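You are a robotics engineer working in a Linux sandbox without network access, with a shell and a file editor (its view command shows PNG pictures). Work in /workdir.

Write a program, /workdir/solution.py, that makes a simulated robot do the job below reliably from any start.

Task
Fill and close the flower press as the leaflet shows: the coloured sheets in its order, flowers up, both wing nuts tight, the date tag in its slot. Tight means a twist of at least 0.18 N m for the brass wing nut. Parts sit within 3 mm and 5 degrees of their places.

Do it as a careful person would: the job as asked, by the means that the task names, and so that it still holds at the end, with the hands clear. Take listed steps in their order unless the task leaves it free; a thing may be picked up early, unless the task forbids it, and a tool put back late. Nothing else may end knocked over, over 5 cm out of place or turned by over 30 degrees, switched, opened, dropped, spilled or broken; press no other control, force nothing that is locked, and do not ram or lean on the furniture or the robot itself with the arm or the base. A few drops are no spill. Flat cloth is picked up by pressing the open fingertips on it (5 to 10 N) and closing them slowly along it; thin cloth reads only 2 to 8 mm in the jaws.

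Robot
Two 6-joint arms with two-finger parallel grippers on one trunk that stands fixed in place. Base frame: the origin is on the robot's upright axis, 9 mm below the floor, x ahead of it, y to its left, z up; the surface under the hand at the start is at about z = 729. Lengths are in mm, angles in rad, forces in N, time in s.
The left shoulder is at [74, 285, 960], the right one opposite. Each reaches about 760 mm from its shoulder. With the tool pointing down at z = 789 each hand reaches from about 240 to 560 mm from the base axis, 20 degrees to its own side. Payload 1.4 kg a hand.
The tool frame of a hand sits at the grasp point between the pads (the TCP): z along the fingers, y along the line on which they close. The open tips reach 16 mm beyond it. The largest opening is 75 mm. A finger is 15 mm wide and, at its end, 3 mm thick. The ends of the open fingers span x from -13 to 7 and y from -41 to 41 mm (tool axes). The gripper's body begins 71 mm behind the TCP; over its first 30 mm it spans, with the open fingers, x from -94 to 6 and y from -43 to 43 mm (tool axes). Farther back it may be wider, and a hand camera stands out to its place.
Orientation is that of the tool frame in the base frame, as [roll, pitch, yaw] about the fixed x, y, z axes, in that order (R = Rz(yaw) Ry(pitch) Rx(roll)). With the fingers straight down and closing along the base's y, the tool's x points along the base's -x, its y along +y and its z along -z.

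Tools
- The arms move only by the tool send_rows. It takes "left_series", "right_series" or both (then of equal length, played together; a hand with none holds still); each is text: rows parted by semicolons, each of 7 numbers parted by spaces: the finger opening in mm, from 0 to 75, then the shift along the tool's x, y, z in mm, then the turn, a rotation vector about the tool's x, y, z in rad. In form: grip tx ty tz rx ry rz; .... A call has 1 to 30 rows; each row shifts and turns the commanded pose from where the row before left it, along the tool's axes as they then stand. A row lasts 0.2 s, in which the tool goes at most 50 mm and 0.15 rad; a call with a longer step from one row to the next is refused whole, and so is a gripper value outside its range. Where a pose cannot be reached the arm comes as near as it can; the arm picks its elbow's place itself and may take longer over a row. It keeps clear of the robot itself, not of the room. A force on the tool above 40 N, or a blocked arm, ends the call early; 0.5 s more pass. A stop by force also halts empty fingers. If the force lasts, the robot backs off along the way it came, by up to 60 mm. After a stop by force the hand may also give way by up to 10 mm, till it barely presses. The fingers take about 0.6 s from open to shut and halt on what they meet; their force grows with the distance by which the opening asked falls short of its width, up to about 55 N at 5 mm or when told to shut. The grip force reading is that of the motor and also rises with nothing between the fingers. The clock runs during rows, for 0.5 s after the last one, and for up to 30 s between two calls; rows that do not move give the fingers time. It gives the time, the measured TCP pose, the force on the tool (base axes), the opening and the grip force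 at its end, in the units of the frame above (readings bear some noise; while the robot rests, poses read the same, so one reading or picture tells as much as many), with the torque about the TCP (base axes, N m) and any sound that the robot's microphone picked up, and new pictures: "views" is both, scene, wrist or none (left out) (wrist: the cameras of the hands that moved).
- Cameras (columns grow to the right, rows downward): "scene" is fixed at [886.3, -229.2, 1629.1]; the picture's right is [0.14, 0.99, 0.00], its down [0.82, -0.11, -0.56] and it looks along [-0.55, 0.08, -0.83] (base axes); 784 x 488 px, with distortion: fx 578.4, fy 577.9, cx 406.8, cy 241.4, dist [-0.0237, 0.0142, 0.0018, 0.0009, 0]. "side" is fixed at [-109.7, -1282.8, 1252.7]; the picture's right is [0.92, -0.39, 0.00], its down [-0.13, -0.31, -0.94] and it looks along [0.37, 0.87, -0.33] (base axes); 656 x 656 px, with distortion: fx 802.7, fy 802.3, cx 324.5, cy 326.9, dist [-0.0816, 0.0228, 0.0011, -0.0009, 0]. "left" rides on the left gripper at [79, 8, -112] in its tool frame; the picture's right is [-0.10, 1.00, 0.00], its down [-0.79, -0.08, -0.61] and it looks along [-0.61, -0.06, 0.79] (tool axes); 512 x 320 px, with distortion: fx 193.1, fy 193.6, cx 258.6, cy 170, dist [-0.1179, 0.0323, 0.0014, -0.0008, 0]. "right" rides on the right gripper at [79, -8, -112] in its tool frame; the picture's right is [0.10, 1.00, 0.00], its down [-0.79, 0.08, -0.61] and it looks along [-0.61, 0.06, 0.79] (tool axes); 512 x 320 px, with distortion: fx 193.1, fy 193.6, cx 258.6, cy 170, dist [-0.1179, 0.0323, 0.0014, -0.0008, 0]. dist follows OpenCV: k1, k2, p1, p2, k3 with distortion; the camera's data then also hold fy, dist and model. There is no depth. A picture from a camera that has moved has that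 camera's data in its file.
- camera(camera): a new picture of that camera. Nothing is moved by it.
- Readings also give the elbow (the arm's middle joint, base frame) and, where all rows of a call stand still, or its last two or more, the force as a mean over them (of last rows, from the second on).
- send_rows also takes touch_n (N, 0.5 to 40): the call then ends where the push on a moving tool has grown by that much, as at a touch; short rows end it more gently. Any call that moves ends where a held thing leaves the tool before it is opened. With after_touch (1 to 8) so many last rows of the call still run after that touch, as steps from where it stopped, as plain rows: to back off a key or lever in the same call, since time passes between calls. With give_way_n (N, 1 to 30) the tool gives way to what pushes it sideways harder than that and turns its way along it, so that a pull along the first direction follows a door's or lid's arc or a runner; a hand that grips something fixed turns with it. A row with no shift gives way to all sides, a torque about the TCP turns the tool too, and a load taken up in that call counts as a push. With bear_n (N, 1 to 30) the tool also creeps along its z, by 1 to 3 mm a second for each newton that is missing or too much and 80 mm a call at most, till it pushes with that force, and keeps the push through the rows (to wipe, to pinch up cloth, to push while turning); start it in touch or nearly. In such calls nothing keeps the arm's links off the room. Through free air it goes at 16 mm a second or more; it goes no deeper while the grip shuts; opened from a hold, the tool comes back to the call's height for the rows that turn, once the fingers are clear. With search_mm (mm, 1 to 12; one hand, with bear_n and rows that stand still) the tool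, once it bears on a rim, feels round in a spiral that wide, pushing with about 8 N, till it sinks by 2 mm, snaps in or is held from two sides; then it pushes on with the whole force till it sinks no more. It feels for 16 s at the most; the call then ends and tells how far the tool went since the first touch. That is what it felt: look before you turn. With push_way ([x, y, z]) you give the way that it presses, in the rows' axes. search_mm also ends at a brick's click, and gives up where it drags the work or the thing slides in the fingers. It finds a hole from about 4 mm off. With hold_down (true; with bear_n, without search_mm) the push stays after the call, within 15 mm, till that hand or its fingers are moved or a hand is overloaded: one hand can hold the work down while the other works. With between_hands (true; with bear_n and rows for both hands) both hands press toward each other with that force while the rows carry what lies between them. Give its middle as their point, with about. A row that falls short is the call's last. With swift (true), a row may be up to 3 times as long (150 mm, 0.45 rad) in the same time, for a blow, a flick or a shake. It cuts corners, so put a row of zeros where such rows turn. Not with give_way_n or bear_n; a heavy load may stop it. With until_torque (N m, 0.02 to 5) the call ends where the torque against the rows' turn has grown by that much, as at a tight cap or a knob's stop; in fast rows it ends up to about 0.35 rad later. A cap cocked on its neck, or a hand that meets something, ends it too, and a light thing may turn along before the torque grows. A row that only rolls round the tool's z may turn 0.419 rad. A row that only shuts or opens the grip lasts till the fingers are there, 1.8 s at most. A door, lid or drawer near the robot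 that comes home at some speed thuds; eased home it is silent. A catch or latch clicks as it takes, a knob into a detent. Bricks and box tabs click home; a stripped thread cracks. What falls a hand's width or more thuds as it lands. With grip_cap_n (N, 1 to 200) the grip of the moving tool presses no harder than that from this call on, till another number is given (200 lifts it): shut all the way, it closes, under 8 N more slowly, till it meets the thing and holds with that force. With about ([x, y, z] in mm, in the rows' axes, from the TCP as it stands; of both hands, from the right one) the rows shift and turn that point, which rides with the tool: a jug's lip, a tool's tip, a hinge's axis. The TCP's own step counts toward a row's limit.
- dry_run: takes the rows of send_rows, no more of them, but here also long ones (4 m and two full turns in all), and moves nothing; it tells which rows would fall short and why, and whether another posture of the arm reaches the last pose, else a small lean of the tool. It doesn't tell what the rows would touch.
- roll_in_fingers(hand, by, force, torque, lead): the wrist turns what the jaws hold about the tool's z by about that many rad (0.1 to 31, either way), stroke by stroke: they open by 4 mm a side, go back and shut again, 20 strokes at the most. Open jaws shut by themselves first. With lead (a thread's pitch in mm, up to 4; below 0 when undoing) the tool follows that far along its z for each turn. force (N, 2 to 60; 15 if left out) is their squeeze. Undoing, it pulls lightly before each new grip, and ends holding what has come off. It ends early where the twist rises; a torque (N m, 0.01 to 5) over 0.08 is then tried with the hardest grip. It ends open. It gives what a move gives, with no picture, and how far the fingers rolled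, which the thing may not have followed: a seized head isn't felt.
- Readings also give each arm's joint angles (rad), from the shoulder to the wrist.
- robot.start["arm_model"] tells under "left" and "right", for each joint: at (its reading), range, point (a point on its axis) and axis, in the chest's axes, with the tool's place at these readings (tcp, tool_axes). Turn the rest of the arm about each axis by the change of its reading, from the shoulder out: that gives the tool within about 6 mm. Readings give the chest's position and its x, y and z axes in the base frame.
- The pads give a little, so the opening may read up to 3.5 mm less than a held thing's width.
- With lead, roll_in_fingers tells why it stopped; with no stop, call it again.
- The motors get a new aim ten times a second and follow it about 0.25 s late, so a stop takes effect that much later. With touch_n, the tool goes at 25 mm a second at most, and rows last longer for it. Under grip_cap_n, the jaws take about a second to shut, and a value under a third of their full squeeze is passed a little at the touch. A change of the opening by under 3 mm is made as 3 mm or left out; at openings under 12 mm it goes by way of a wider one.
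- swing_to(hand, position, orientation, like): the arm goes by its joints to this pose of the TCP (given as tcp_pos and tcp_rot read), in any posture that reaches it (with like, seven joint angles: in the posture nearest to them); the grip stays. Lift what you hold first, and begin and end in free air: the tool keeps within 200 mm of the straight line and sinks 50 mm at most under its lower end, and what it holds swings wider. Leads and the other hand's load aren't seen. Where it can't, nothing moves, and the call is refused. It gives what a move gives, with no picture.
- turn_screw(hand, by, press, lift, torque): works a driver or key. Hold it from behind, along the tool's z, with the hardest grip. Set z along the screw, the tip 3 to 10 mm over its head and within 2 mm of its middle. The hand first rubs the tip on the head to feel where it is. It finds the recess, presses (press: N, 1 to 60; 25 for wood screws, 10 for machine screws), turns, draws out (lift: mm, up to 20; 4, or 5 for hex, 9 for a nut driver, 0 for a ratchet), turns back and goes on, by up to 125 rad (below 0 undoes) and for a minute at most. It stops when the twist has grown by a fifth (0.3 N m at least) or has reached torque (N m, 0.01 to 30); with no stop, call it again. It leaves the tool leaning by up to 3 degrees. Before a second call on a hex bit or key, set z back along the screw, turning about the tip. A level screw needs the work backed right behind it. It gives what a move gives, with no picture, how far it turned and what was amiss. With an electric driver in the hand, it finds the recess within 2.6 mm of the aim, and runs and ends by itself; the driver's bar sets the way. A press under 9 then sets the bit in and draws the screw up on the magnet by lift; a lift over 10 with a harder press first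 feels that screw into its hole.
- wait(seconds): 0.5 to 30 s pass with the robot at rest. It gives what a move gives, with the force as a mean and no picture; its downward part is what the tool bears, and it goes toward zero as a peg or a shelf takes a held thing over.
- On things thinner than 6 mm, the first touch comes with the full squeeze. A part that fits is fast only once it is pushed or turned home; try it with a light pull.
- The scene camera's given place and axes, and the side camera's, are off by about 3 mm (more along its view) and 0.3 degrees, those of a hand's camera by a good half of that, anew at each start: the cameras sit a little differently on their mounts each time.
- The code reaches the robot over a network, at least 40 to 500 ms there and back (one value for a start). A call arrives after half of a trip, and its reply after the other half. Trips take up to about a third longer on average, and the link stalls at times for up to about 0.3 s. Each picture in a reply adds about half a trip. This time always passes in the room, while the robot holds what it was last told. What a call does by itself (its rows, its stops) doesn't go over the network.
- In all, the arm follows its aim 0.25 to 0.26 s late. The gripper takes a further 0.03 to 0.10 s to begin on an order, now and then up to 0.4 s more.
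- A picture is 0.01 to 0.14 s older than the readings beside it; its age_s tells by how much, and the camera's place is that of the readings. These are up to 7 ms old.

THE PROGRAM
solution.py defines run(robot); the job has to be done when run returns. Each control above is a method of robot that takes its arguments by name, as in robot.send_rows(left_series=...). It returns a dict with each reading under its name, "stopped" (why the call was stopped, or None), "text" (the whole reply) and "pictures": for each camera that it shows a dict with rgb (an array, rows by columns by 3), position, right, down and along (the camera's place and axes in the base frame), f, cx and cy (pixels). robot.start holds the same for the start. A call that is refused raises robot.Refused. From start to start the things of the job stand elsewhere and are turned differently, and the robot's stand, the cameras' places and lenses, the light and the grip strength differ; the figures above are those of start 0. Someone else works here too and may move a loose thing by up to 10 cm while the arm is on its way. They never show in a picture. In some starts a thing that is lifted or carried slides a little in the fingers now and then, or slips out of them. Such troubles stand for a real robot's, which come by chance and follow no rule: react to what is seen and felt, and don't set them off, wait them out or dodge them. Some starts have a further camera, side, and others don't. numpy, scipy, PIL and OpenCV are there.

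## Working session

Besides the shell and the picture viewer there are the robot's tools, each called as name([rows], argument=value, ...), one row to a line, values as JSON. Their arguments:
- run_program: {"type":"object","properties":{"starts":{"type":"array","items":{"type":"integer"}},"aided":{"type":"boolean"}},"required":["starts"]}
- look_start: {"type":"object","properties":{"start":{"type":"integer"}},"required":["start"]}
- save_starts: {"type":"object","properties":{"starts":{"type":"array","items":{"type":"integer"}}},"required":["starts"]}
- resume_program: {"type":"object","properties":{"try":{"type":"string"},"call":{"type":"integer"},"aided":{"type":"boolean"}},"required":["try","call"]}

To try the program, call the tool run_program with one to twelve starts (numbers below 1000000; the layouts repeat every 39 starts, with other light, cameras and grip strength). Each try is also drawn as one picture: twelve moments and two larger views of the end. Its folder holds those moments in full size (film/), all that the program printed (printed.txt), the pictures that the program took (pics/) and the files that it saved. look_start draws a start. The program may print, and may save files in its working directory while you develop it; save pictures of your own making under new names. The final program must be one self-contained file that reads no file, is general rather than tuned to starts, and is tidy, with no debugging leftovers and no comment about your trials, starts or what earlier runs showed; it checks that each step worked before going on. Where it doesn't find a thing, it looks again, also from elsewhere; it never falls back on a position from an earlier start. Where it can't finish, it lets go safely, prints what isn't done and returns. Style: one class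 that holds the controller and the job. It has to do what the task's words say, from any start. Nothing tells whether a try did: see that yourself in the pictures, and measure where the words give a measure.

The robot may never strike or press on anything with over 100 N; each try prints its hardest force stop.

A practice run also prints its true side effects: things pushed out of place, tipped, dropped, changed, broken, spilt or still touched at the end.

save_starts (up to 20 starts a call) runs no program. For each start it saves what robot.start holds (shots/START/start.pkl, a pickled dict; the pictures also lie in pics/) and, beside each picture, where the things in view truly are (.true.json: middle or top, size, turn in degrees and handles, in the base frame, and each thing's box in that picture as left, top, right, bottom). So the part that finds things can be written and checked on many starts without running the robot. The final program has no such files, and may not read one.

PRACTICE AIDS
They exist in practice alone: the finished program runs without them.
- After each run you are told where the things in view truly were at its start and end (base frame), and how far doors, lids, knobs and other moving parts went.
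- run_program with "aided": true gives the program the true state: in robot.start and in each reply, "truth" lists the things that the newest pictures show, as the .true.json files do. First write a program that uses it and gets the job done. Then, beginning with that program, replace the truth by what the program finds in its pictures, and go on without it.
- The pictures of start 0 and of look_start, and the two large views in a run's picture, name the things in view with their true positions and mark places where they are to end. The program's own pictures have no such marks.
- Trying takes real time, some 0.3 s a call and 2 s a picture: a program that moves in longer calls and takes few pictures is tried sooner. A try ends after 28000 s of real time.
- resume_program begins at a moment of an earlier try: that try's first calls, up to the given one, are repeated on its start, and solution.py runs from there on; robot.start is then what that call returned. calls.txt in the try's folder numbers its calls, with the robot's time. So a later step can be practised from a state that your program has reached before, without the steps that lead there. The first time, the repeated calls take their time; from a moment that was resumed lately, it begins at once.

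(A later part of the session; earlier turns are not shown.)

```bash
cd /workdir && wc -l src/*.py dev/*.py && cat src/a_geom.py src/b_vision.py
```

```text
   127 src/a_geom.py
   221 src/b_vision.py
   253 src/c_kit.py
   243 src/d_ctrl.py
   213 src/e_look.py
   183 src/f_plan.py
   252 src/g_job.py
     4 src/z_run.py
  1492 dev/_all.py
    63 dev/ba.py
    48 dev/ba2.py
    18 dev/boot.py
     7 dev/crop.py
     8 dev/ed.py
    46 dev/exp2.py
    40 dev/exp3.py
    11 dev/exp4.py
    27 dev/exp5.py
    12 dev/exp6.py
    43 dev/exp7.py
     9 dev/exp8.py
    14 dev/exp9.py
    23 dev/fing.py
    66 dev/fit0.py
    22 dev/geo0.py
    32 dev/hook.py
    15 dev/hyst.py
    20 dev/lag.py
    10 dev/lib.py
    16 dev/mont.py
     7 dev/notes.py
    26 dev/ov.py
    30 dev/rec.py
    19 dev/survey.py
    16 dev/survey2.py
    23 dev/t1.py
    27 dev/t10.py
    11 dev/t2.py
    12 dev/t3.py
    19 dev/t4.py
     6 dev/t5.py
     8 dev/t6.py
    15 dev/t7.py
    14 dev/t8.py
     7 dev/t9.py
    13 dev/t_leaf.py
    15 dev/t_nut.py
    36 dev/t_nut2.py
    43 dev/t_plan.py
     8 dev/t_stroke.py
    17 dev/t_tray.py
  3910 total
"""Fills and closes the flower press.

All work is planned in the frame of the tray: its origin is under the middle of the press, on the
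tray's top, with x away from the robot, y along the press and z up (mm). The arms' readings are too
rough for the fits, so each hand takes its true place from the edges that its camera sees.
"""
from contextlib import contextmanager, suppress
from functools import lru_cache
from itertools import chain, islice, permutations, product
from types import SimpleNamespace

import cv2
import numpy as np
from scipy.spatial.transform import Rotation

inv, norm, rad = np.linalg.inv, np.linalg.norm, np.radians
HANDS = ("left", "right")


# ---------------------------------------------------------------- rigid motions

def pose(shift=(0, 0, 0), turn=(0, 0, 0)):
    """A 4 x 4 pose from a shift and a turn (a matrix or a rotation vector)."""
    turn = np.asarray(turn, float)
    out = np.eye(4)
    out[:3, :3] = turn if turn.ndim == 2 else cv2.Rodrigues(turn)[0]
    out[:3, 3] = shift
    return out


def flat(x, y, z, yaw=0.0):
    return pose((x, y, z), (0, 0, yaw))


def carry(frame, points):
    return np.asarray(points, float) @ frame[:3, :3].T + frame[:3, 3]


def turn_of(frame):
    return Rotation.from_matrix(frame[:3, :3]).as_rotvec()


def yaw_of(frame):
    return np.arctan2(frame[1, 0] - frame[0, 1], frame[0, 0] + frame[1, 1])


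def tilt_of(frame):
    return np.arccos(np.clip(frame[2, 2], -1, 1))


def wrap(angle, period=2 * np.pi):
    return (angle + period / 2) % period - period / 2


def gap(goal, now):
    """The shift and the turn, both in the outer axes, that lead from one pose to another."""
    return np.r_[goal[:3, 3] - now[:3, 3], turn_of(goal[:3, :3] @ now[:3, :3].T)]


def nudge(frame, step):
    """A pose shifted, and turned about its own origin, in the outer axes."""
    step = np.r_[step, np.zeros(6 - len(step))]
    return pose(frame[:3, 3] + step[:3], cv2.Rodrigues(step[3:])[0] @ frame[:3, :3])


def raised(frame, height):
    return nudge(frame, (0, 0, height))


def at_height(frame, z):
    return raised(frame, z - frame[2, 3])


def hand_down(place, yaw, pitch=0.0, lean=0.0):
    """A tool pose with the fingers down. At yaw 0 the camera is on the robot's side; pitch turns
    about the closing line and lowers the camera, lean lowers the finger on the tool's +y side."""
    return pose(place, Rotation.from_euler("ZXY", [yaw, -lean, np.pi - pitch]).as_matrix())


# ---------------------------------------------------------------- arm kinematics

def arm_linkage(model, chest):
    keep = [i for i, axis in enumerate(model["axis"]) if norm(axis) > 0.5]
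    axes = np.array(model["axis"], float)[keep] @ chest[:3, :3].T
    tool = pose(model["tcp"], Rotation.from_matrix(np.transpose(model["tool_axes"])).as_matrix())
    return SimpleNamespace(
        keep=keep, axes=axes / norm(axes, axis=1)[:, None], tool=chest @ tool,
        points=carry(chest, np.array(model["point"])[keep]),
        at=np.array(model["at"])[keep], limits=np.array(model["range"])[keep])


def forward(linkage, joints):
    """The tool's pose and the arm's Jacobian at these joint angles."""
    frame, axes, points = np.eye(4), [], []
    for axis, point, angle in zip(linkage.axes, linkage.points, joints - linkage.at):
        axes.append(frame[:3, :3] @ axis)
        points.append(carry(frame, point))
        turn = cv2.Rodrigues(axis * angle)[0]
        frame = frame @ pose(point - turn @ point, turn)
    frame = frame @ linkage.tool
    return frame, np.c_[np.cross(axes, frame[:3, 3] - points), axes].T


def joints_for(linkage, goal):
    """Joint angles of the elbow-up posture at a tool pose (base frame); out of reach, the arm is
    straight. The three middle axes are parallel and the last two meet in the wrist."""
    axes, points = linkage.axes, linkage.points
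    spin = lambda k, angle: cv2.Rodrigues(axes[k] * angle)[0]
    angle = lambda k, a, b: np.arctan2(np.linalg.det([axes[k], a, b]), a @ b - (a @ axes[k]) * (b @ axes[k]))
    whole = goal @ inv(linkage.tool)
    wrist = points[5] + axes[5] * ((points[4] - points[5]) @ axes[5])
    out = carry(whole, wrist) - points[0]
    heading = angle(0, wrist - points[0], out)
    out, turn = spin(0, -heading) @ out + points[0], spin(0, -heading) @ whole[:3, :3]
    aside = np.arcsin(np.clip(axes[1] @ turn @ axes[5], -1, 1)) - np.arcsin(axes[1] @ axes[5])
    aside *= np.sign(np.linalg.det([axes[4], axes[5], axes[1]]))
    pitch = angle(1, spin(4, aside) @ axes[5], turn @ axes[5])
    roll = angle(5, axes[4], spin(4, -aside) @ spin(1, -pitch) @ turn @ axes[4])
    links = np.array([points[2] - points[1], points[3] - points[2],
                      out - spin(1, pitch) @ (wrist - points[3]) - points[1]])
    upper, fore, span = links - np.outer(links @ axes[1], axes[1])
    bent = angle(1, upper, fore)
    cosine = (span @ span - upper @ upper - fore @ fore) / (2 * norm(upper) * norm(fore))
    elbow = np.sign(bent) * np.arccos(np.clip(cosine, -1, 1)) - bent
    shoulder = angle(1, upper + spin(1, elbow) @ fore, span)
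    middle = np.array([shoulder, elbow, pitch - shoulder - elbow]) * np.sign(axes[1:4] @ axes[1])
    return wrap(linkage.at + np.r_[heading, middle, aside, roll])


# ---------------------------------------------------------------- pictures and edges

# Pictures are balanced so that the tray is of this grey; colours are given relative to it.
GREY = 60.0
COLOURS = {"wood": (1.53, 1.11, 0.8), "pale": (1.58, 1.29, 1.03), "yellow": (1.67, 1.48, 0.9),
           "green": (1.28, 1.51, 1.2), "pink": (1.76, 1.22, 1.51), "blue": (1.23, 1.42, 1.85),
           "red": (0.87, 0.32, 0.31), "brass": (1.02, 0.77, 0.31), "light": (1.5, 1.5, 1.5), "dark": (0.3, 0.3, 0.3)}


def view_of(picture):
    rgb = np.asarray(picture["rgb"], np.float32)
    free = np.zeros(rgb.shape[:2], np.float32)
    free[4:-4, 4:-4] = 1
    axes = np.transpose([picture["right"], picture["down"], picture["along"]])
    return SimpleNamespace(
        smooth=cv2.GaussianBlur(rgb, (0, 0), 0.7), free=free,
        pose=pose(picture["position"], Rotation.from_matrix(axes).as_matrix()),
        focal=np.array([picture["f"], picture.get("fy", picture["f"])]),
        centre=np.array([picture["cx"], picture["cy"]]),
        lens=np.array(picture.get("dist", np.zeros(5)), float))


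def project(view, points):
    """Pixels of points; those behind the camera or far to its side go off the picture."""
    local = (np.asarray(points, float) - view.pose[:3, 3]) @ view.pose[:3, :3]
    depth = np.maximum(local[..., 2], np.hypot(local[..., 0], local[..., 1]) / 2.6 + 1e-6)
    x, y = local[..., 0] / depth, local[..., 1] / depth
    k1, k2, p1, p2, k3 = view.lens
    r = x * x + y * y
    gain = 1 + r * (k1 + r * (k2 + r * k3))
    return np.stack([x * gain + 2 * p1 * x * y + p2 * (r + 2 * x * x),
                     y * gain + p1 * (r + 2 * y * y) + 2 * p2 * x * y], -1) * view.focal + view.centre


def on_level(view, pixels, z):
    """Where the rays through these pixels meet the level z."""
    matrix = np.array([[view.focal[0], 0, view.centre[0]], [0, view.focal[1], view.centre[1]], [0, 0, 1]])
    plain = cv2.undistortPointsIter(np.reshape(pixels, (-1, 1, 2)).astype(float), matrix, view.lens,
                                    None, None, (cv2.TERM_CRITERIA_COUNT, 20, 0))[:, 0]
    rays = np.c_[plain, np.ones(len(plain))] @ view.pose[:3, :3].T
    return view.pose[:3, 3] + rays * (z - view.pose[2, 3]) / np.minimum(rays[:, 2:], -1e-3)


def sample(image, pixels):
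    shape = pixels.shape[:-1]
    grid = np.clip(pixels, -9, 9999).astype(np.float32).reshape(shape[0], -1, 2)
    return cv2.remap(image, grid, None, cv2.INTER_LINEAR).reshape(shape + image.shape[2:])


def hue_distance(colours, wanted):
    return norm((colours + 2) / (colours.sum(-1, keepdims=True) + 6) - wanted / wanted.sum(-1, keepdims=True), axis=-1)


def edge_line(points, colour, side=0.0, face=(0, 0, 1), step=4.0, trim=1.5):
    """Samples along the rim of a face, which lies to the left of the line. A row holds the place,
    the tangent, the outward way, the colour and the height of the wall under the rim."""
    points, rows = np.asarray(points, float), []
    for a, b in zip(points[:-1], points[1:]):
        length = norm(b - a)
        along = (b - a) / length
        count = max(1, int((length - 2 * trim) / step + 0.437))
        for s in trim + (np.arange(count) + 0.5) / count * (length - 2 * trim):
            rows.append(np.r_[a + along * s, along, np.cross(along, face), COLOURS[colour], side])
    return np.array(rows)


def level_line(points, z, colour, side=0.0, **spacing):
    return edge_line([(x, y, z) for x, y in points], colour, side, **spacing)


def rectangle(x0, x1, y0, y1):
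    return [(x1, y0), (x1, y1), (x0, y1), (x0, y0), (x1, y0)]


def circle(radius, count, x=0.0, y=0.0):
    angles = np.linspace(0, 2 * np.pi, count + 1)
    return np.c_[np.cos(angles), np.sin(angles)] * radius / np.cos(np.pi / count) + (x, y)


def carry_edges(frame, edges):
    out = edges.copy()
    out[:, :9] = (edges[:, :9].reshape(-1, 3) @ frame[:3, :3].T).reshape(-1, 9)
    out[:, :3] += frame[:3, 3]
    return out


def outline(view, frame, pieces, colour):
    """Edge samples along the outline of convex bodies as this camera sees them."""
    corners = [carry(frame, piece) for piece in pieces]
    pixels = [project(view, points).astype(np.float32) for points in corners]
    orders = [cv2.convexHull(p, clockwise=True, returnPoints=False)[:, 0] for p in pixels]
    toward = view.pose[:3, 3] - frame[:3, 3]
    lines = []
    for k, order in enumerate(orders):
        edges = edge_line(corners[k][np.r_[order, order[0]]], colour, face=toward / norm(toward), step=1.5, trim=0)
        others = [pixels[j][orders[j]] for j in range(len(pieces)) if j != k]
        lines.append(edges[[all(cv2.pointPolygonTest(hull, tuple(beside), True) < -0.5 for hull in others)
                            for beside in project(view, edges[:, :3] + edges[:, 6:9])]])
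    return np.vstack(lines)


def window(view, marks, place, size):
    """A small picture of the marks around a place, and the view that goes with it."""
    scale = 36 * ((place - view.pose[:3, 3]) @ view.pose[:3, 2]) / (size * view.focal[0])
    offset = 32 - scale * project(view, place)
    zoomed = SimpleNamespace(pose=view.pose, lens=view.lens, focal=view.focal * scale, centre=view.centre * scale + offset)
    return zoomed, cv2.warpAffine(marks, np.c_[np.eye(2) * scale, offset], (64, 64))


def covered(view, marks, frame, pieces):
    """The sum of the marks under the silhouette of convex bodies."""
    mask = np.zeros(marks.shape, np.uint8)
    for piece in pieces:
        corners = np.clip(project(view, carry(frame, piece)) * 16, -1e5, 1e5).astype(np.int32)
        cv2.fillConvexPoly(mask, cv2.convexHull(corners), 1, shift=4)
    return (marks * mask).sum()


def hidden_by(eye, points, frame, low, high):
    """Which points a box hides from the eye."""
    start = carry(inv(frame), eye)
    ray = carry(inv(frame), points) - start + 1e-9
    a, b = (low - start) / ray, (high - start) / ray
    enter, leave = np.minimum(a, b).max(1), np.maximum(a, b).min(1)
    return (enter < leave) & (enter < 1) & (leave > 0)


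def edge_pixels(view, edges):
    """Pixels and outward normals of edge samples, how far each is to be trusted, and its flow: the
    pixels that it goes along its normal for each mm along x, y and z."""
    pixels = project(view, edges[:, :3])
    slope = np.stack([project(view, edges[:, :3] + 0.01 * axis) - pixels for axis in np.eye(3)], 2) * 100
    along = np.einsum("nij,nj->ni", slope, edges[:, 3:6])
    length = norm(along, axis=1) + 1e-9
    normals = along[:, ::-1] * (1, -1) / length[:, None]
    normals *= np.sign(np.einsum("ni,nij,nj->n", normals, slope, edges[:, 6:9]))[:, None]
    flow = np.einsum("ni,nij->nj", normals, slope)
    wall = np.clip(-flow[:, 2] * edges[:, 12], 0, 3)
    trust = (sample(view.free, pixels) > 0.99) * np.minimum(length, 1) / (1 + wall ** 2)
    return pixels, normals, trust, flow


def edge_slopes(view, edges, pixels, normals, offsets):
    """How sharply each sample's colour ends, at offsets half a pixel apart along its normal."""
    offsets = np.r_[offsets[0] - 0.5, offsets, offsets[-1] + 0.5]
    line = pixels[:, None] + offsets[:, None] * normals[:, None]
    across = (normals[:, ::-1] * (1, -1))[:, None]
    colours = sum(sample(view.smooth, line + k * across) for k in (-1.2, 0, 1.2)) / 3
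    change, wanted = colours[:, :-2] - colours[:, 2:], edges[:, None, 9:12]
    fading = (change * (wanted - 0.9)).sum(2) / norm(wanted - 0.9, axis=2)
    hue = hue_distance(colours, wanted)
    return np.minimum(norm(change, axis=2), 2 * np.maximum(fading, (hue[:, 2:] - hue[:, :-2]) * colours[:, 1:-1].sum(2)))


def edge_offsets(view, edges, pixels, normals, reach):
    """The offset and the strength (0 to 1) of the best edge near each sample."""
    offsets = np.arange(-reach - 0.5, reach + 0.51, 0.5)
    slopes = edge_slopes(view, edges, pixels, normals, offsets)
    before, here, after = slopes[:, :-2], slopes[:, 1:-1], slopes[:, 2:]
    score = here * ((here >= before) & (here > after)) * np.exp(-0.5 * (offsets[1:-1] / reach) ** 2)
    best = np.arange(len(edges)), score.argmax(1)
    bend = np.minimum(before[best] - 2 * here[best] + after[best], -1e-6)
    fine = np.clip(0.25 * (before[best] - after[best]) / bend, -0.5, 0.5)
    return offsets[best[1] + 1] + fine, np.clip((score[best] - 2) / 6, 0, 1)


def about(pivot, step):
    """The motion that turns about a pivot and shifts."""
    return pose(np.add(pivot, step[:3]), step[3:6]) @ pose(np.negative(pivot))


def fit_edges(sights, pivot, spread, reaches=(6, 4, 2.5, 2, 2), start=np.zeros(6)):
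    """Moves edges rigidly onto what (view, edges) pairs show. spread holds the standard deviations,
    or the covariance, of the shift and of the turn about the pivot."""
    spread = np.asarray(spread, float)
    prior = np.eye(7) / 0.1 ** 2
    prior[:6, :6] = inv(spread) if spread.ndim == 2 else np.diag(spread ** -2)
    state = np.r_[start, 0.0]  # The last entry is how far blur swells all outlines, in pixels.
    for reach in reaches:
        motion, parts = about(pivot, state), []
        for view, edges in sights:
            if len(edges):
                edges = carry_edges(motion, edges)
                pixels, normals, trust, flow = edge_pixels(view, edges)
                offset, strength = edge_offsets(view, edges, pixels + state[6] * normals, normals, reach)
                lever = edges[:, :3] - pivot - state[:3]
                parts.append(np.c_[flow, np.cross(lever, flow), np.ones(len(flow)), offset, strength, trust])
        rows = np.vstack(parts + [np.zeros((1, 10))])
        jacobian, (offset, strength, trust) = rows[:, :7], rows[:, 7:].T
        step = np.zeros(7)
        for k in range(8):
            width = max(0.8, 0.6 * reach * 0.8 ** k)
            weight = trust * strength / (1 + ((offset - jacobian @ step) / width) ** 2) ** 2
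            weight /= max(0.5, reach / 4) ** 2
            information = jacobian.T @ (jacobian * weight[:, None])
            step = np.linalg.solve(information + prior, jacobian.T @ (weight * offset) - prior @ state)
        state = state + step
    found = (trust * (strength > 0.1) * (abs(offset - jacobian @ step) < 1)).sum()
    return SimpleNamespace(step=state[:6], motion=about(pivot, state), found=found, seen=trust.sum(),
                           share=found / max(trust.sum(), 1e-6), swell=state[6],
                           covariance=inv(information + prior)[:6, :6])


def best_start(sights, pivot, steps, reach):
    """Of some small steps, the one that lays the edges best onto the picture's."""
    score = np.zeros(len(steps))
    offsets = np.arange(-reach, reach + 0.1, 0.5)
    for view, edges in sights:
        pixels, normals, trust, flow = edge_pixels(view, edges)
        use = np.flatnonzero(trust > 0)
        use = use[::len(use) // 400 + 1]
        if len(use):
            slopes = np.clip(edge_slopes(view, edges[use], pixels[use], normals[use], offsets) - 2, 0, 8)
            slopes = cv2.GaussianBlur(slopes, (21, 1), 4)
            slopes[:, [0, -1]] = 0
            jacobian = np.c_[flow[use], np.cross(edges[use, :3] - pivot, flow[use])]
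            index = np.clip(2 * (jacobian @ steps.T + reach) + 0.5, 0, len(offsets) - 1).astype(int)
            score += np.take_along_axis(slopes, index, 1).sum(0)
    return steps[score.argmax()]
```

```bash
cd /workdir && cat src/c_kit.py src/d_ctrl.py
```

```text
# ---------------------------------------------------------------- shapes of the kit and the hand

RAIL_TOP, BASE_TOP, STUD_TOP, STUD_Y, TABLE = 10.0, 14.0, 74.3, 78.0, -9.0
TRAY_NEAR, TRAY_FAR, TRAY_SIDE = -178.0, 201.0, 348.0
RACK_X, RACK_Y, PEG_X = (-123.0, -33.0, 57.0, 147.0), 245.0, -113.0
THREAD_START, THREAD_PITCH, SLOT_DEPTH = 62.5, 1.0, 10.0
TAG_HOLDER = np.array([(PEG_X - 9, -24, 0), (PEG_X + 9, 24, 9.9)])
SIZES = {"spacer": (52, 180, 4), "sheet": (52, 180, 2), "top": (60, 200, 12), "base": (60, 200, BASE_TOP),
         "washer": (22, 22, 3), "nut": (13, 31, 15), "tag": (4, 34, 50)}
PLATES = ("spacer", "sheet", "top")
SHEET_COLOURS = ("yellow", "green", "pink", "blue")


def part_edges(kind, colour):
    z = SIZES[kind][2]
    if kind in ("spacer", "sheet"):
        end = np.array([(26, -90), (26, 90), (3.5, 90), (3.5, 74.5), (-3.5, 74.5), (-3.5, 90), (-26, 90)])
        return np.vstack([level_line(side * end, z + 0.6, colour, z) for side in (1, -1)])
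    if kind == "top":
        holes = [level_line(circle(3.4, 10, 0, y)[::-1], z, colour, trim=0) for y in (STUD_Y, -STUD_Y)]
        return np.vstack(holes + [level_line(rectangle(-30, 30, -100, 100), z, colour, z, trim=7),
                                  level_line(rectangle(-2.6, 2.6, -17.6, 17.6)[::-1], z, colour)])
    if kind == "base":
        return np.vstack([level_line([(30 * s, -66 * s), (30 * s, 66 * s)], z, colour, z) for s in (1, -1)])
    return np.zeros((0, 13))


def part_pieces(kind):
    """A part as the corners of convex bodies."""
    turned = lambda *rings: np.array([(x, y, z) for radius, z in rings for x, y in circle(radius, 24)[1:]])
    upright = lambda shape, half: np.array([(x, y, z) for y, z in shape for x in (-half, half)])
    if kind == "nut":
        wing = np.array([(6, 0.3), (12, 4.4), (15.2, 8.7), (15.1, 12.8), (13.4, 15), (10, 15), (6.9, 11.4), (4.8, 7.2)])
        return [turned((6.05, 0), (5.35, 7.9)), upright(wing, 1), upright(wing * (-1, 1), 1)]
    if kind == "washer":
        return [turned((10.9, 0), (10.9, 3))]
    if kind == "tag":
        return [upright([(side * y, z) for y, z in ((17, 0), (17, 42), (9, 50)) for side in (1, -1)], 2)]
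    x, y, z = SIZES[kind]
    return [box_points((-x / 2, -y / 2, 0), (x / 2, y / 2, z), 500)]


def new_part(kind, colour, frame, state="loose"):
    """A part's origin is the middle of its underside. It is loose, held, placed or lost."""
    half, pieces = np.array(SIZES[kind]) * (0.5, 0.5, 0), part_pieces(kind)
    low, high = -half, half + (0, 0, SIZES[kind][2])
    skin = box_points(low, high, 5) if kind in PLATES else np.vstack(
        [piece * k + piece.mean(0) * (1 - k) for piece in pieces for k in (1, 0.5)])
    return SimpleNamespace(
        kind=kind, colour=colour, name=f"{colour} sheet" if kind == "sheet" else kind, pose=frame, state=state,
        edges=part_edges(kind, colour), pieces=pieces, skin=skin, low=low, high=high)


def middle_of(part):
    return carry(part.pose, (part.low + part.high) / 2)


def corners_of(part, frame=None):
    return carry(part.pose if frame is None else frame, np.vstack(part.pieces))


def tray_boxes():
    """The table, the tray and what is fixed to it, as the low and high corners of boxes."""
    boxes = [((-210, -900, -60), (900, 900, TABLE)), ((TRAY_NEAR, -360, -20), (TRAY_FAR, 360, 0)), TAG_HOLDER]
    halves = [((TRAY_NEAR, 348, 0), (TRAY_FAR, 360, 16)), ((-38.3, 70.5, 0), (38.3, 108.3, 8)),
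              ((-118, 50, 0), (-108, 60, 9)), ((-3, STUD_Y - 3, 0), (3, STUD_Y + 3, STUD_TOP))]
    halves += [((near, y - 4, 0), (far, y + 4, RAIL_TOP))
               for near, far, y in ((57, 198, 50), (-160, 184, RACK_Y - 50), (-160, 184, RACK_Y + 50))]
    return np.sort(np.vstack([boxes, halves, np.multiply(halves, (1, -1, 1))]), axis=1)


def box_distance(points, low, high):
    """The distance of points from a box, below zero inside it."""
    beyond = np.maximum(low - points, points - high)
    return norm(np.maximum(beyond, 0), axis=-1) + np.minimum(beyond.max(-1), 0)


def tray_edges():
    """What is fixed to the tray: its rims, the rails, the cradle of the press, the tag's holder."""
    lines = [level_line(rectangle(-122, -104, -24, 24), 10, "pale", 10),
             level_line([(TRAY_NEAR, 340), (TRAY_NEAR, -340)], 0, "light", 9, step=5),
             level_line([(TRAY_FAR, -340), (TRAY_FAR, 340)], 0, "light", 9, step=5)]
    cradle = np.array([(31, 70.5), (38.3, 70.5), (38.3, 108.3), (-38.3, 108.3), (-38.3, 70.5), (-31, 70.5)])
    for side in (1, -1):
        lines.append(level_line(side * cradle, 8, "pale", 8))
        lines.append(level_line(side * np.array([(-165, 348), (165, 348)]), 16, "pink", 16, step=6))
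        lines.append(level_line(side * np.array([(165, 360), (-165, 360)]), 16, "pink", 16, step=6))
        for near, far, y in ((-160, 184, -RACK_Y), (57, 195, 0), (-160, 184, RACK_Y)):
            y += 50 * side
            lines.append(level_line(rectangle(near, far, y - 4, y + 4), RAIL_TOP, "pale", 10))
    return np.vstack(lines)


FINGER_Z = (15, 8, 0, -10, -20, -30, -40, -50)
FINGER_THICKNESS = (1.9, 3.4, 4.85, 6.45, 9.95, 14.2, 18.3, 22.3)
FINGER_BACK = (-4.2, -10.6, -17.4, -24, -32, -48, -63, -82)
FINGER_FRONT, FINGER_TIP = 8.2, 16.0


def finger_edges(opening):
    """The fingers' outline as their own camera sees it (tool frame)."""
    lines = []
    for side in (1, -1):
        outer = [(FINGER_FRONT, side * (opening / 2 + t), z) for z, t in zip(FINGER_Z, FINGER_THICKNESS)]
        inner = [(x, side * (opening / 2 + 0.14), z) for z, x in zip(FINGER_Z[:4], FINGER_BACK)]
        lines.append(edge_line(outer, "dark", face=(-side, 0, 0), step=2, trim=0))
        if opening > 20:
            lines.append(edge_line(inner, "dark", face=(0, -1, 0), step=4, trim=0))
    return np.vstack(lines)


def finger_points(opening, side):
    """Corners of one finger (tool frame)."""
    rows = zip((FINGER_TIP,) + FINGER_Z[1:] + (-66,), FINGER_THICKNESS + (23,), FINGER_BACK + (-94,))
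    return np.array([(x, side * (opening / 2 + y), z) for z, thickness, back in rows
                     for x in (7.2, back) for y in (0, thickness)])


def box_points(low, high, step):
    axes = [np.linspace(a, b, int(np.ceil((b - a) / step)) + 1) for a, b in zip(low, high)]
    return np.stack(np.meshgrid(*axes, indexing="ij"), -1).reshape(-1, 3)


@lru_cache
def hand_points(opening):
    """Points all over a hand (tool frame), and the room that each of them should have."""
    points = [box_points((-94, -46, -101), (8, 46, -71), 6), box_points((-80, -38, -240), (-5, 38, -101), 20),
              box_points((0, -12, -132), (74, 12, -112), 8), box_points((70, -22, -138), (102, 22, -104), 6)]
    for z in np.r_[FINGER_TIP:0:-2, 0:-66:-5]:
        thickness, back = (np.interp(-z, np.negative(FINGER_Z + (-56,)), sizes)
                           for sizes in (FINGER_THICKNESS + (23,), FINGER_BACK + (-94,)))
        finger = box_points((back, opening / 2, z), (7, opening / 2 + thickness, z), 2.5 if z > 0 else 5)
        points += [finger, finger * (1, -1, 1)]
    points = np.vstack(points)
    return points, 0.3 + 0.05 * (FINGER_TIP - points[:, 2]).clip(0, 130)


def grip_pose(point, yaw, pitch, lean, under):
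    """The tool pose whose pads are centred on a point, with their lowest corner so far under it."""
    pad = np.array([(7, -14), (7, FINGER_TIP), (-3.5, FINGER_TIP), (-17.4, 0)])
    heights = -pad @ (np.sin(pitch), np.cos(pitch))
    first = heights.argmin()
    ends = [[np.interp(heights[first] + under, heights[first::way] + 1e-6 * np.arange(len(pad[first::way])), c)
             for c in pad[first::way].T] for way in (1, -1)]
    x, z = np.mean(ends, 0)
    return hand_down(point, yaw, pitch, lean) @ pose((-x, 0, -z))


def blank(view, points, margin=3):
    """Marks what a convex body covers as not to be looked at."""
    hull = cv2.convexHull(np.clip(project(view, points), -2000, 2000).round().astype(np.int32))
    cv2.fillConvexPoly(view.free, hull, 0)
    if margin:
        cv2.polylines(view.free, [hull], True, 0, 2 * margin)


def blank_hand(view, tool, opening, margin=3):
    for side in (1, -1):
        corners = carry(tool, finger_points(opening, side))
        for first in range(0, len(corners) - 4, 4):
            blank(view, corners[first:first + 8], margin)
    blank(view, carry(tool, box_points((-94, -62, -105), (8, 62, -66), 40)), margin)


def balance(view, grey=None):
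    """Scales the colours so that the bare tray, where it is seen most steeply, is of the standard
    grey. Returns the colour that it had; the given one stands in if too little tray is in view."""
    points = box_points((-170, -340, 0), (195, 340, 0), 7)
    x, y = points[:, 0], abs(points[:, 1])
    points = points[((y > 115) & (y < 148)) | ((x < -48) & (y < 148)) | (x < -160) | (x > 185)]
    pixels = project(view, points[np.argsort(norm(points - view.pose[:3, 3], axis=1))])
    colours = sample(view.smooth, pixels)[sample(view.free, pixels) > 0.99]
    if len(colours) > (25 if grey is None else 250):
        grey = np.median(colours[:max(250, len(colours) // 2)], 0)
    elif grey is None:
        grey = np.median(view.smooth, (0, 1))
    view.smooth = view.smooth * (GREY / np.maximum(grey, 3)).astype(np.float32)
    return grey


def likeness(rgb, colour):
    """How much each pixel is of a colour's hue and at least about as vivid, from 0 to 1."""
    tint = lambda colours: (colours + 1) / (colours.sum(-1, keepdims=True) + 3) - 1 / 3
    seen, wanted = tint(rgb), tint(np.float32(COLOURS[colour]) * GREY)
    vivid = np.maximum(seen @ wanted / (wanted @ wanted), 0)
    off = norm(seen - vivid[..., None] * wanted, axis=-1) / (0.013 + 0.06 * vivid * norm(wanted))
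    return np.exp(-0.5 * off ** 2) * np.clip(4 * (vivid - 0.55), 0, 1)


def plan_of(view, low, high, z, step):
    """The picture as seen from straight above, on the level z: colours, what is in view, places."""
    x, y = np.meshgrid(np.arange(low[0], high[0], step), np.arange(low[1], high[1], step), indexing="ij")
    places = np.stack([x, y, np.full(x.shape, z)], -1)
    pixels = project(view, places)
    return sample(view.smooth, pixels), sample(view.free, pixels) > 0.99, places


def rack_places():
    """Where the kit's flat parts are laid out: (kind, pose)."""
    places = [(kind, x, y) for x in RACK_X for kind, y in (("spacer", RACK_Y), ("sheet", -RACK_Y))]
    return [(kind, flat(x, y, RAIL_TOP)) for kind, x, y in places + [("spacer", 85, 0), ("top", 167, 0)]]


def colour_on(view, frame, z):
    """How much a plate at this pose looks like wood and like each of the sheets."""
    pixels = project(view, carry(frame, box_points((-20, -70, z), (20, 70, z), 5)))
    colours, free = sample(view.smooth, pixels), sample(view.free, pixels)
    return np.array([(likeness(colours, name) * free).mean() for name in ("wood",) + SHEET_COLOURS])


def name_plates(views):
    """The plates on the racks, with each sheet's colour as the views show it."""
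    sheets = [frame for kind, frame in rack_places() if kind == "sheet"]
    votes = np.array([sum(colour_on(view, frame, 3)[1:] for view in views) for frame in sheets])
    order = max(permutations(range(4)), key=lambda order: votes[range(4), order].sum())
    return [new_part("sheet", SHEET_COLOURS[k], frame) for k, frame in zip(order, sheets)] + [
        new_part(kind, "wood", frame) for kind, frame in rack_places() if kind != "sheet"]


def find_tray(picture, level):
    """The tray's pose in the base frame from one fixed camera, and how many edges bear it out."""
    view, step = view_of(picture), 5.0
    colours, free, places = plan_of(view, (-100, -750), (950, 700), level + RAIL_TOP, step)
    middle = free & (abs(places[..., 0] - 450) < 250) & (abs(places[..., 1]) < 400)
    if middle.sum() < 100:
        return None, 0
    grey = np.median(colours[middle] / (colours[middle].mean(1, keepdims=True) + 1), 0)
    colours = colours * (GREY / grey / np.median(colours[middle])).astype(np.float32)
    tint = norm(colours - colours.mean(2, keepdims=True), axis=2) + 0.3 * colours.mean(2)
    blur = lambda image: cv2.GaussianBlur(image.astype(np.float32), (0, 0), 5)
    tint = np.clip(tint - blur(tint * free) / (blur(free) + 1e-3), -8, 8) * free
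    plates = rack_places() + [("base", flat(0, 0, 0))]
    guesses = []
    for yaw in rad(np.arange(-30, 31, 2)):
        pattern = np.zeros((121, 161), np.float32)
        for kind, frame in plates:
            corners = np.array(SIZES[kind]) / 2 * [(1, 1, 0), (1, -1, 0), (-1, -1, 0), (-1, 1, 0)]
            corners = carry(flat(0, 0, 0, yaw) @ frame, corners)[:, 1::-1] / step + (80, 60)
            cv2.fillConvexPoly(pattern, corners.round().astype(np.int32), 1)
        score = cv2.matchTemplate(tint.astype(np.float32), pattern - blur(pattern), cv2.TM_CCORR)
        row, column = np.unravel_index(score.argmax(), score.shape)
        guesses.append((score.max(), flat(*places[row + 60, column + 80, :2], level, yaw)))
    tray = max(guesses, key=lambda guess: guess[0])[1]
    view.pose = inv(tray) @ view.pose
    balance(view)
    names = ("wood",) + SHEET_COLOURS
    edges = [carry_edges(frame, part_edges(kind, names[colour_on(view, frame, 3).argmax()]))
             for kind, frame in plates]
    fit = fit_edges([(view, np.vstack(edges + [tray_edges()]))], np.zeros(3),
                    (15, 15, 15, 1e-4, 1e-4, 0.05), (6, 6, 4, 2.5, 2, 2))
    return tray @ fit.motion, fit.found * (fit.share > 0.4)


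# ---------------------------------------------------------------- the controller and the job

TABLE_HEIGHT = 730.0
SAFE_Z = 118.0
WORK_AREA = np.array([(-225, -450, -20), (320, 438, 90)])
SLIDING = (3, 3, 0.01, 1e-4, 1e-4, 0.1)
TIGHT_READING = 0.35
TUCKED = (-0.45, 1.2, 1.48, 1.57, 0.0)
# The beam that carries the arms, from the chest, and the leaflet's leaning board behind the tray.
BEAM = np.array([(-300, -600, -165), (165, 600, -107)])
LEAFLET = pose((228, 0, TABLE), (0, 0.45, 0))
# Standard deviations of what a hand's true pose has beyond its reading: the joints' zeros, an offset
# of the tool, an offset of the whole arm, sag with reach, and a rest that changes as the arm moves.
ERROR_SPREAD = np.r_[0.02, 0.02, 0.03, 0.05, 0.05, 0.05, [2] * 3, [0.02] * 3, [6] * 3, [0.01] * 3,
                     [0.01] * 3, [0.9] * 3, [0.006] * 3]
GRIP_FORCE = {"sheet": 5, "spacer": 7, "top": 30, "washer": 20, "nut": 20, "tag": 15}
LEAFLET_ORDER = ("spacer", "pink sheet", "spacer", "yellow sheet", "spacer", "blue sheet", "spacer",
                 "green sheet", "spacer", "top")


class FlowerPress:
    """A step that fails raises RuntimeError; it is then planned anew from what the cameras show."""

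    def __init__(self, robot):
        self.robot, self.reply = robot, robot.start
        self.random = np.random.default_rng(1)
        self.chest = pose(robot.start["chest position"], np.transpose(robot.start["chest axes"]))
        self.fixed_cameras = [name for name in robot.start["pictures"] if name not in HANDS]
        self.tray = flat(450, 0, TABLE_HEIGHT)  # Until the tray is found, this serves only to park the arms.
        self.fixed, self.boxes = tray_edges(), tray_boxes()
        self.parts, self.stack_top = [], BASE_TOP
        self.arms = [self.new_arm(name) for name in HANDS]

    def new_arm(self, name):
        start = self.robot.start
        arm = SimpleNamespace(
            name=name, side=1 if name == "left" else -1, linkage=arm_linkage(start["arm_model"][name], self.chest),
            error=np.zeros(len(ERROR_SPREAD)), doubt=np.diag(ERROR_SPREAD ** 2), joints=None,
            lead=np.zeros(6), held=None, hold=None, width=0, origin=None, grey=None, parked=False)
        self.take_readings(arm)
        arm.aim, arm.grip = arm.read, min(arm.opening, 75.0)
        arm.told_mount = arm.mount = inv(arm.read) @ view_of(start["pictures"][name]).pose
        return arm

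    # ------------------------------------------------------------ where a hand truly is

    def take_readings(self, arm):
        reading = lambda key: np.array(self.reply[f"{arm.name}_{key}"], float)
        arm.read = pose(reading("tcp_pos"), Rotation.from_euler("xyz", reading("tcp_rot")).as_matrix())
        arm.opening, arm.force, arm.torque = float(reading("opening")), reading("contact_force"), reading("torque")
        joints = reading("joint angles")[arm.linkage.keep]
        if arm.joints is not None:
            keep = np.ones(len(arm.error))
            keep[-6:] = np.exp(-np.sqrt(norm(joints - arm.joints) / 0.4))
            arm.error = arm.error * keep
            arm.doubt = arm.doubt * np.outer(keep, keep) + np.diag((1 - keep ** 2) * ERROR_SPREAD ** 2)
        arm.joints = joints

    def error_map(self, arm, joints):
        """How each of the arm's error terms shifts and turns the tool (tray axes)."""
        tool, jacobian = forward(arm.linkage, joints)
        whole = np.eye(6)
        whole[:3, 3:] = np.cross(np.eye(3), tool[:3, 3] - self.tray[:3, 3]).T
        reach = norm((tool[:3, 3] - arm.linkage.points[0])[:2]) / 200 - 2
        terms = np.c_[jacobian, np.kron(np.eye(2), tool[:3, :3]), whole, jacobian[:, 1:4] * reach]
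        return np.c_[np.kron(np.eye(2), self.tray[:3, :3].T) @ terms, np.eye(6)]

    def where(self, arm):
        return nudge(inv(self.tray) @ arm.read, self.error_map(arm, arm.joints) @ arm.error)

    def reading_for(self, arm, goal):
        """The reading (base frame) at which the tool truly is at the goal."""
        return self.tray @ nudge(goal, -self.error_map(arm, joints_for(arm.linkage, self.tray @ goal)) @ arm.error)

    def shoulder(self, arm):
        return carry(inv(self.tray), arm.linkage.points[0])

    # ------------------------------------------------------------ where a hand can go

    def margin(self, arm, tool, opening=75):
        """How far (rad) the arm is from its limits at this pose; below zero if it can't get there."""
        def joint_margin(reading):
            joints, (low, high) = joints_for(arm.linkage, reading), arm.linkage.limits.T
            return min((joints - low).min(), (high - joints).min(), (joints[2] - 0.45) / 3)

        if joint_margin(self.tray @ tool) < -0.2:
            return -1.0
        reading = self.reading_for(arm, tool)
        for frame, wanted in ((reading, 4), (self.tray @ tool, 0)):
            if frame[0, 3] < BEAM[1, 0] + 220:
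                points = carry(inv(self.chest) @ frame, hand_points(round(opening))[0])
                if box_distance(points, *BEAM).min() < wanted:
                    return -1.0
        return joint_margin(reading)

    def room(self, points, but=None):
        """The distance from each point to the nearest thing."""
        bodies = [(np.eye(4), low, high) for low, high in self.boxes] + [
            (part.pose, part.low, part.high) for part in self.parts
            if part is not but and part.state in ("loose", "placed")]
        room = np.minimum(-carry(inv(LEAFLET), points)[:, 0], 440 - points[:, 1])
        near = points[:, 2] < STUD_TOP + 15
        for frame, low, high in bodies:
            room[near] = np.minimum(room[near], box_distance(carry(inv(frame), points[near]), low, high))
        return room

    def clear(self, tool, opening, but=None):
        points, wanted = hand_points(round(opening))
        points = carry(tool, points)
        tips = points[wanted < 1]
        beside = np.vstack([tips + (x, y, 0) for x, y in product((-1.2, 1.2), repeat=2)])
        return self.room(beside, but).min() > 0.2 and (self.room(points, but) > wanted).all()

    def way_out(self, arm, tool, opening):
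        """Stations from this pose up to where the hand is over everything, or None. The way bends
        toward the shoulder where reach is short, and away from it under the robot's beam."""
        level = SAFE_Z + (30 if arm.held and arm.held.kind == "tag" else 0)
        inward = self.shoulder(arm)[:2] - tool[:2, 3]
        if carry(self.tray, tool[:3, 3])[0] < BEAM[1, 0] + 190:
            bends = [(x, 0) for x in (0, 20, 40, 60, 90, 120)]
        else:
            bends = [d * inward / norm(inward) for d in (0, 15, 30, 50)]
        lifted = at_height(tool, max(tool[2, 3], min(tool[2, 3] + 20, 65)))
        for bend in bends:
            top = at_height(nudge(tool, bend), max(level, tool[2, 3]))
            stations = [nudge(lifted, np.multiply(bend, 0.1)), at_height(top, max(lifted[2, 3], 65)), top]
            between = at_height(top, (stations[1][2, 3] + top[2, 3]) / 2)
            if all(self.margin(arm, station, opening) > 0.01 for station in (top, between, stations[1])):
                return stations
        return None

    # ------------------------------------------------------------ motion

    def send(self, arm, aims, grip=None, **options):
        """Plays a row for each aim (base frame). Returns why it stopped or fell short, or None."""
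        grips = np.broadcast_to(np.clip(arm.grip if grip is None else grip, 0, 75), len(aims))
        steps = [(aim, opening) for start, end, opening in zip([arm.aim] + aims, aims, grips)
                 for aim in self.line(start, end, 245, 0.74)]
        for first in range(0, len(steps), 30):
            rows, aim = [], arm.aim
            for goal, opening in steps[first:first + 30]:
                step, aim = inv(aim) @ goal, goal
                rows.append(" ".join(f"{v:.5f}" for v in (opening, *step[:3, 3], *turn_of(step))))
            self.reply = self.robot.send_rows(**{f"{arm.name}_series": "; ".join(rows)}, **options)
            self.take_readings(arm)
            arm.aim, arm.grip = aim, float(opening)
            stopped = self.reply["stopped"] or ("out of reach" in self.reply["text"] and "out of reach")
            if stopped:
                arm.aim, arm.lead = arm.read, np.zeros(6)
                return stopped
        return None

    def go(self, arm, aims, grip=None, **options):
        stopped = self.send(arm, aims, grip, **options)
        if stopped:
            raise RuntimeError(f"the {arm.name} arm didn't finish a move ({stopped})")

    @staticmethod
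    def line(start, end, speed, turn_speed=0.6):
        step = gap(end, start)
        count = int(max(norm(step[:3]) / speed, norm(step[3:]) / turn_speed) / 0.2) + 1
        return [nudge(start, step * (k + 1) / count) for k in range(count)]

    @staticmethod
    def sweep(arm, start, end, speed):
        """Aims between two readings, along which the joints turn evenly and the tool doesn't dip."""
        ends = [joints_for(arm.linkage, reading) for reading in (start, end)]
        way = [forward(arm.linkage, joints)[0] for joints in np.linspace(*ends, 9)]
        longest = max(max(norm(s[:3]) / speed, norm(s[3:]) / 0.7) for s in map(gap, way[1:], way))
        way = [forward(arm.linkage, joints)[0] for joints in np.linspace(*ends, int(40 * longest) + 2)[1:-1]]
        return [at_height(aim, max(aim[2, 3], min(start[2, 3], end[2, 3]))) for aim in way] + [end]

    def rising(self, arm):
        now, aims = self.where(arm), [arm.aim]
        stations = self.way_out(arm, now, arm.opening) or [at_height(now, max(now[2, 3], SAFE_Z))]
        for station, speed in zip(stations, (70, 150, 150)):
            if norm(gap(station, now)) > 3:
                aims += self.line(aims[-1], nudge(self.reading_for(arm, station), arm.lead), speed)
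        return aims[1:] or aims

    def landing(self, arm, goal):
        """Aims that come down on the goal with every joint turning the same way each time, so that
        friction and play leave the hand behind its aim by nearly the same amount: its lead."""
        aim = nudge(self.reading_for(arm, goal), arm.lead)
        aside = nudge(raised(aim, 10), forward(arm.linkage, joints_for(arm.linkage, aim))[1] @ (0.01, 0, 0, 0, 0, 0.025))
        return [aside, aside] + [raised(aim, z) for z in (9, 6, 3, 0, 0, 0)]

    def arrive(self, arm, aims, grip, gain):
        self.go(arm, aims, grip)
        view = self.look(arm)
        arm.lead += gain * (gap(arm.aim, arm.read) - arm.lead)
        return view

    def land(self, arm, goal, gain=0.5):
        """Comes down on a goal nearby and looks."""
        aims = self.landing(arm, goal)
        return self.arrive(arm, self.line(arm.aim, aims[0], 80)[:-1] + aims, None, gain)

    def travel(self, arm, goal, grip=None):
        """Goes up, over everything on the tray and down to the goal, and looks."""
        for other in self.arms:
            if other is not arm:
                self.park(other)
        aims, speed = self.rising(arm), 150 if arm.held else 220
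        grips, opening = [arm.grip] * len(aims), arm.opening if grip is None else grip
        stations = self.way_out(arm, goal, opening) or [at_height(goal, max(goal[2, 3], SAFE_Z))] * 3
        middle, top = (nudge(self.reading_for(arm, station), arm.lead) for station in stations[1:])
        level = arm.held and arm.held.kind in PLATES and norm(gap(top, aims[-1])[3:]) < 1
        aims += self.line(aims[-1], top, speed) if level else self.sweep(arm, aims[-1], top, speed)
        down = self.landing(arm, goal)
        aims += self.line(top, middle, 130) + self.line(middle, down[0], 130) + down[1:]
        grips += [arm.grip if grip is None else grip] * (len(aims) - len(grips))
        arm.parked = False
        return self.arrive(arm, aims, grips, 1.0)

    def shift(self, arm, step, speed=25, **options):
        """Moves the aim by a step in the tray's axes."""
        now = self.where(arm)
        end = nudge(arm.aim, gap(self.reading_for(arm, nudge(now, step)), self.reading_for(arm, now)))
        self.go(arm, self.line(arm.aim, end, speed) + [end] * 3, **options)

    def set_grip(self, arm, opening, force=200):
        """Opens or shuts the fingers and waits till they rest."""
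        self.go(arm, [arm.aim] * (1 if opening else 3), opening, grip_cap_n=force)
        for _ in range(6):
            before = arm.opening
            if abs(before - opening) < 2 or (not opening and self.reply[f"{arm.name}_grasp_force"] > min(0.8 * force, 30)):
                break
            self.go(arm, [arm.aim] * 2)
            if abs(arm.opening - before) < 0.4:
                break

    def park(self, arm):
        """Draws the arm up over its shoulder, where it is clear of the table and of the other arm."""
        if not arm.parked:
            aims = self.rising(arm)
            tucked = lambda heading: forward(arm.linkage, np.r_[heading, TUCKED])[0]
            aims += self.sweep(arm, aims[-1], tucked(joints_for(arm.linkage, aims[-1])[0]), 235)
            x, y, _ = carry(self.tray, (TRAY_NEAR, 330 * arm.side, 0)) - arm.linkage.points[0]
            self.go(arm, aims + self.sweep(arm, aims[-1], tucked(np.arctan2(y, x) * arm.linkage.axes[0, 2]), 235))
            arm.parked = True
```

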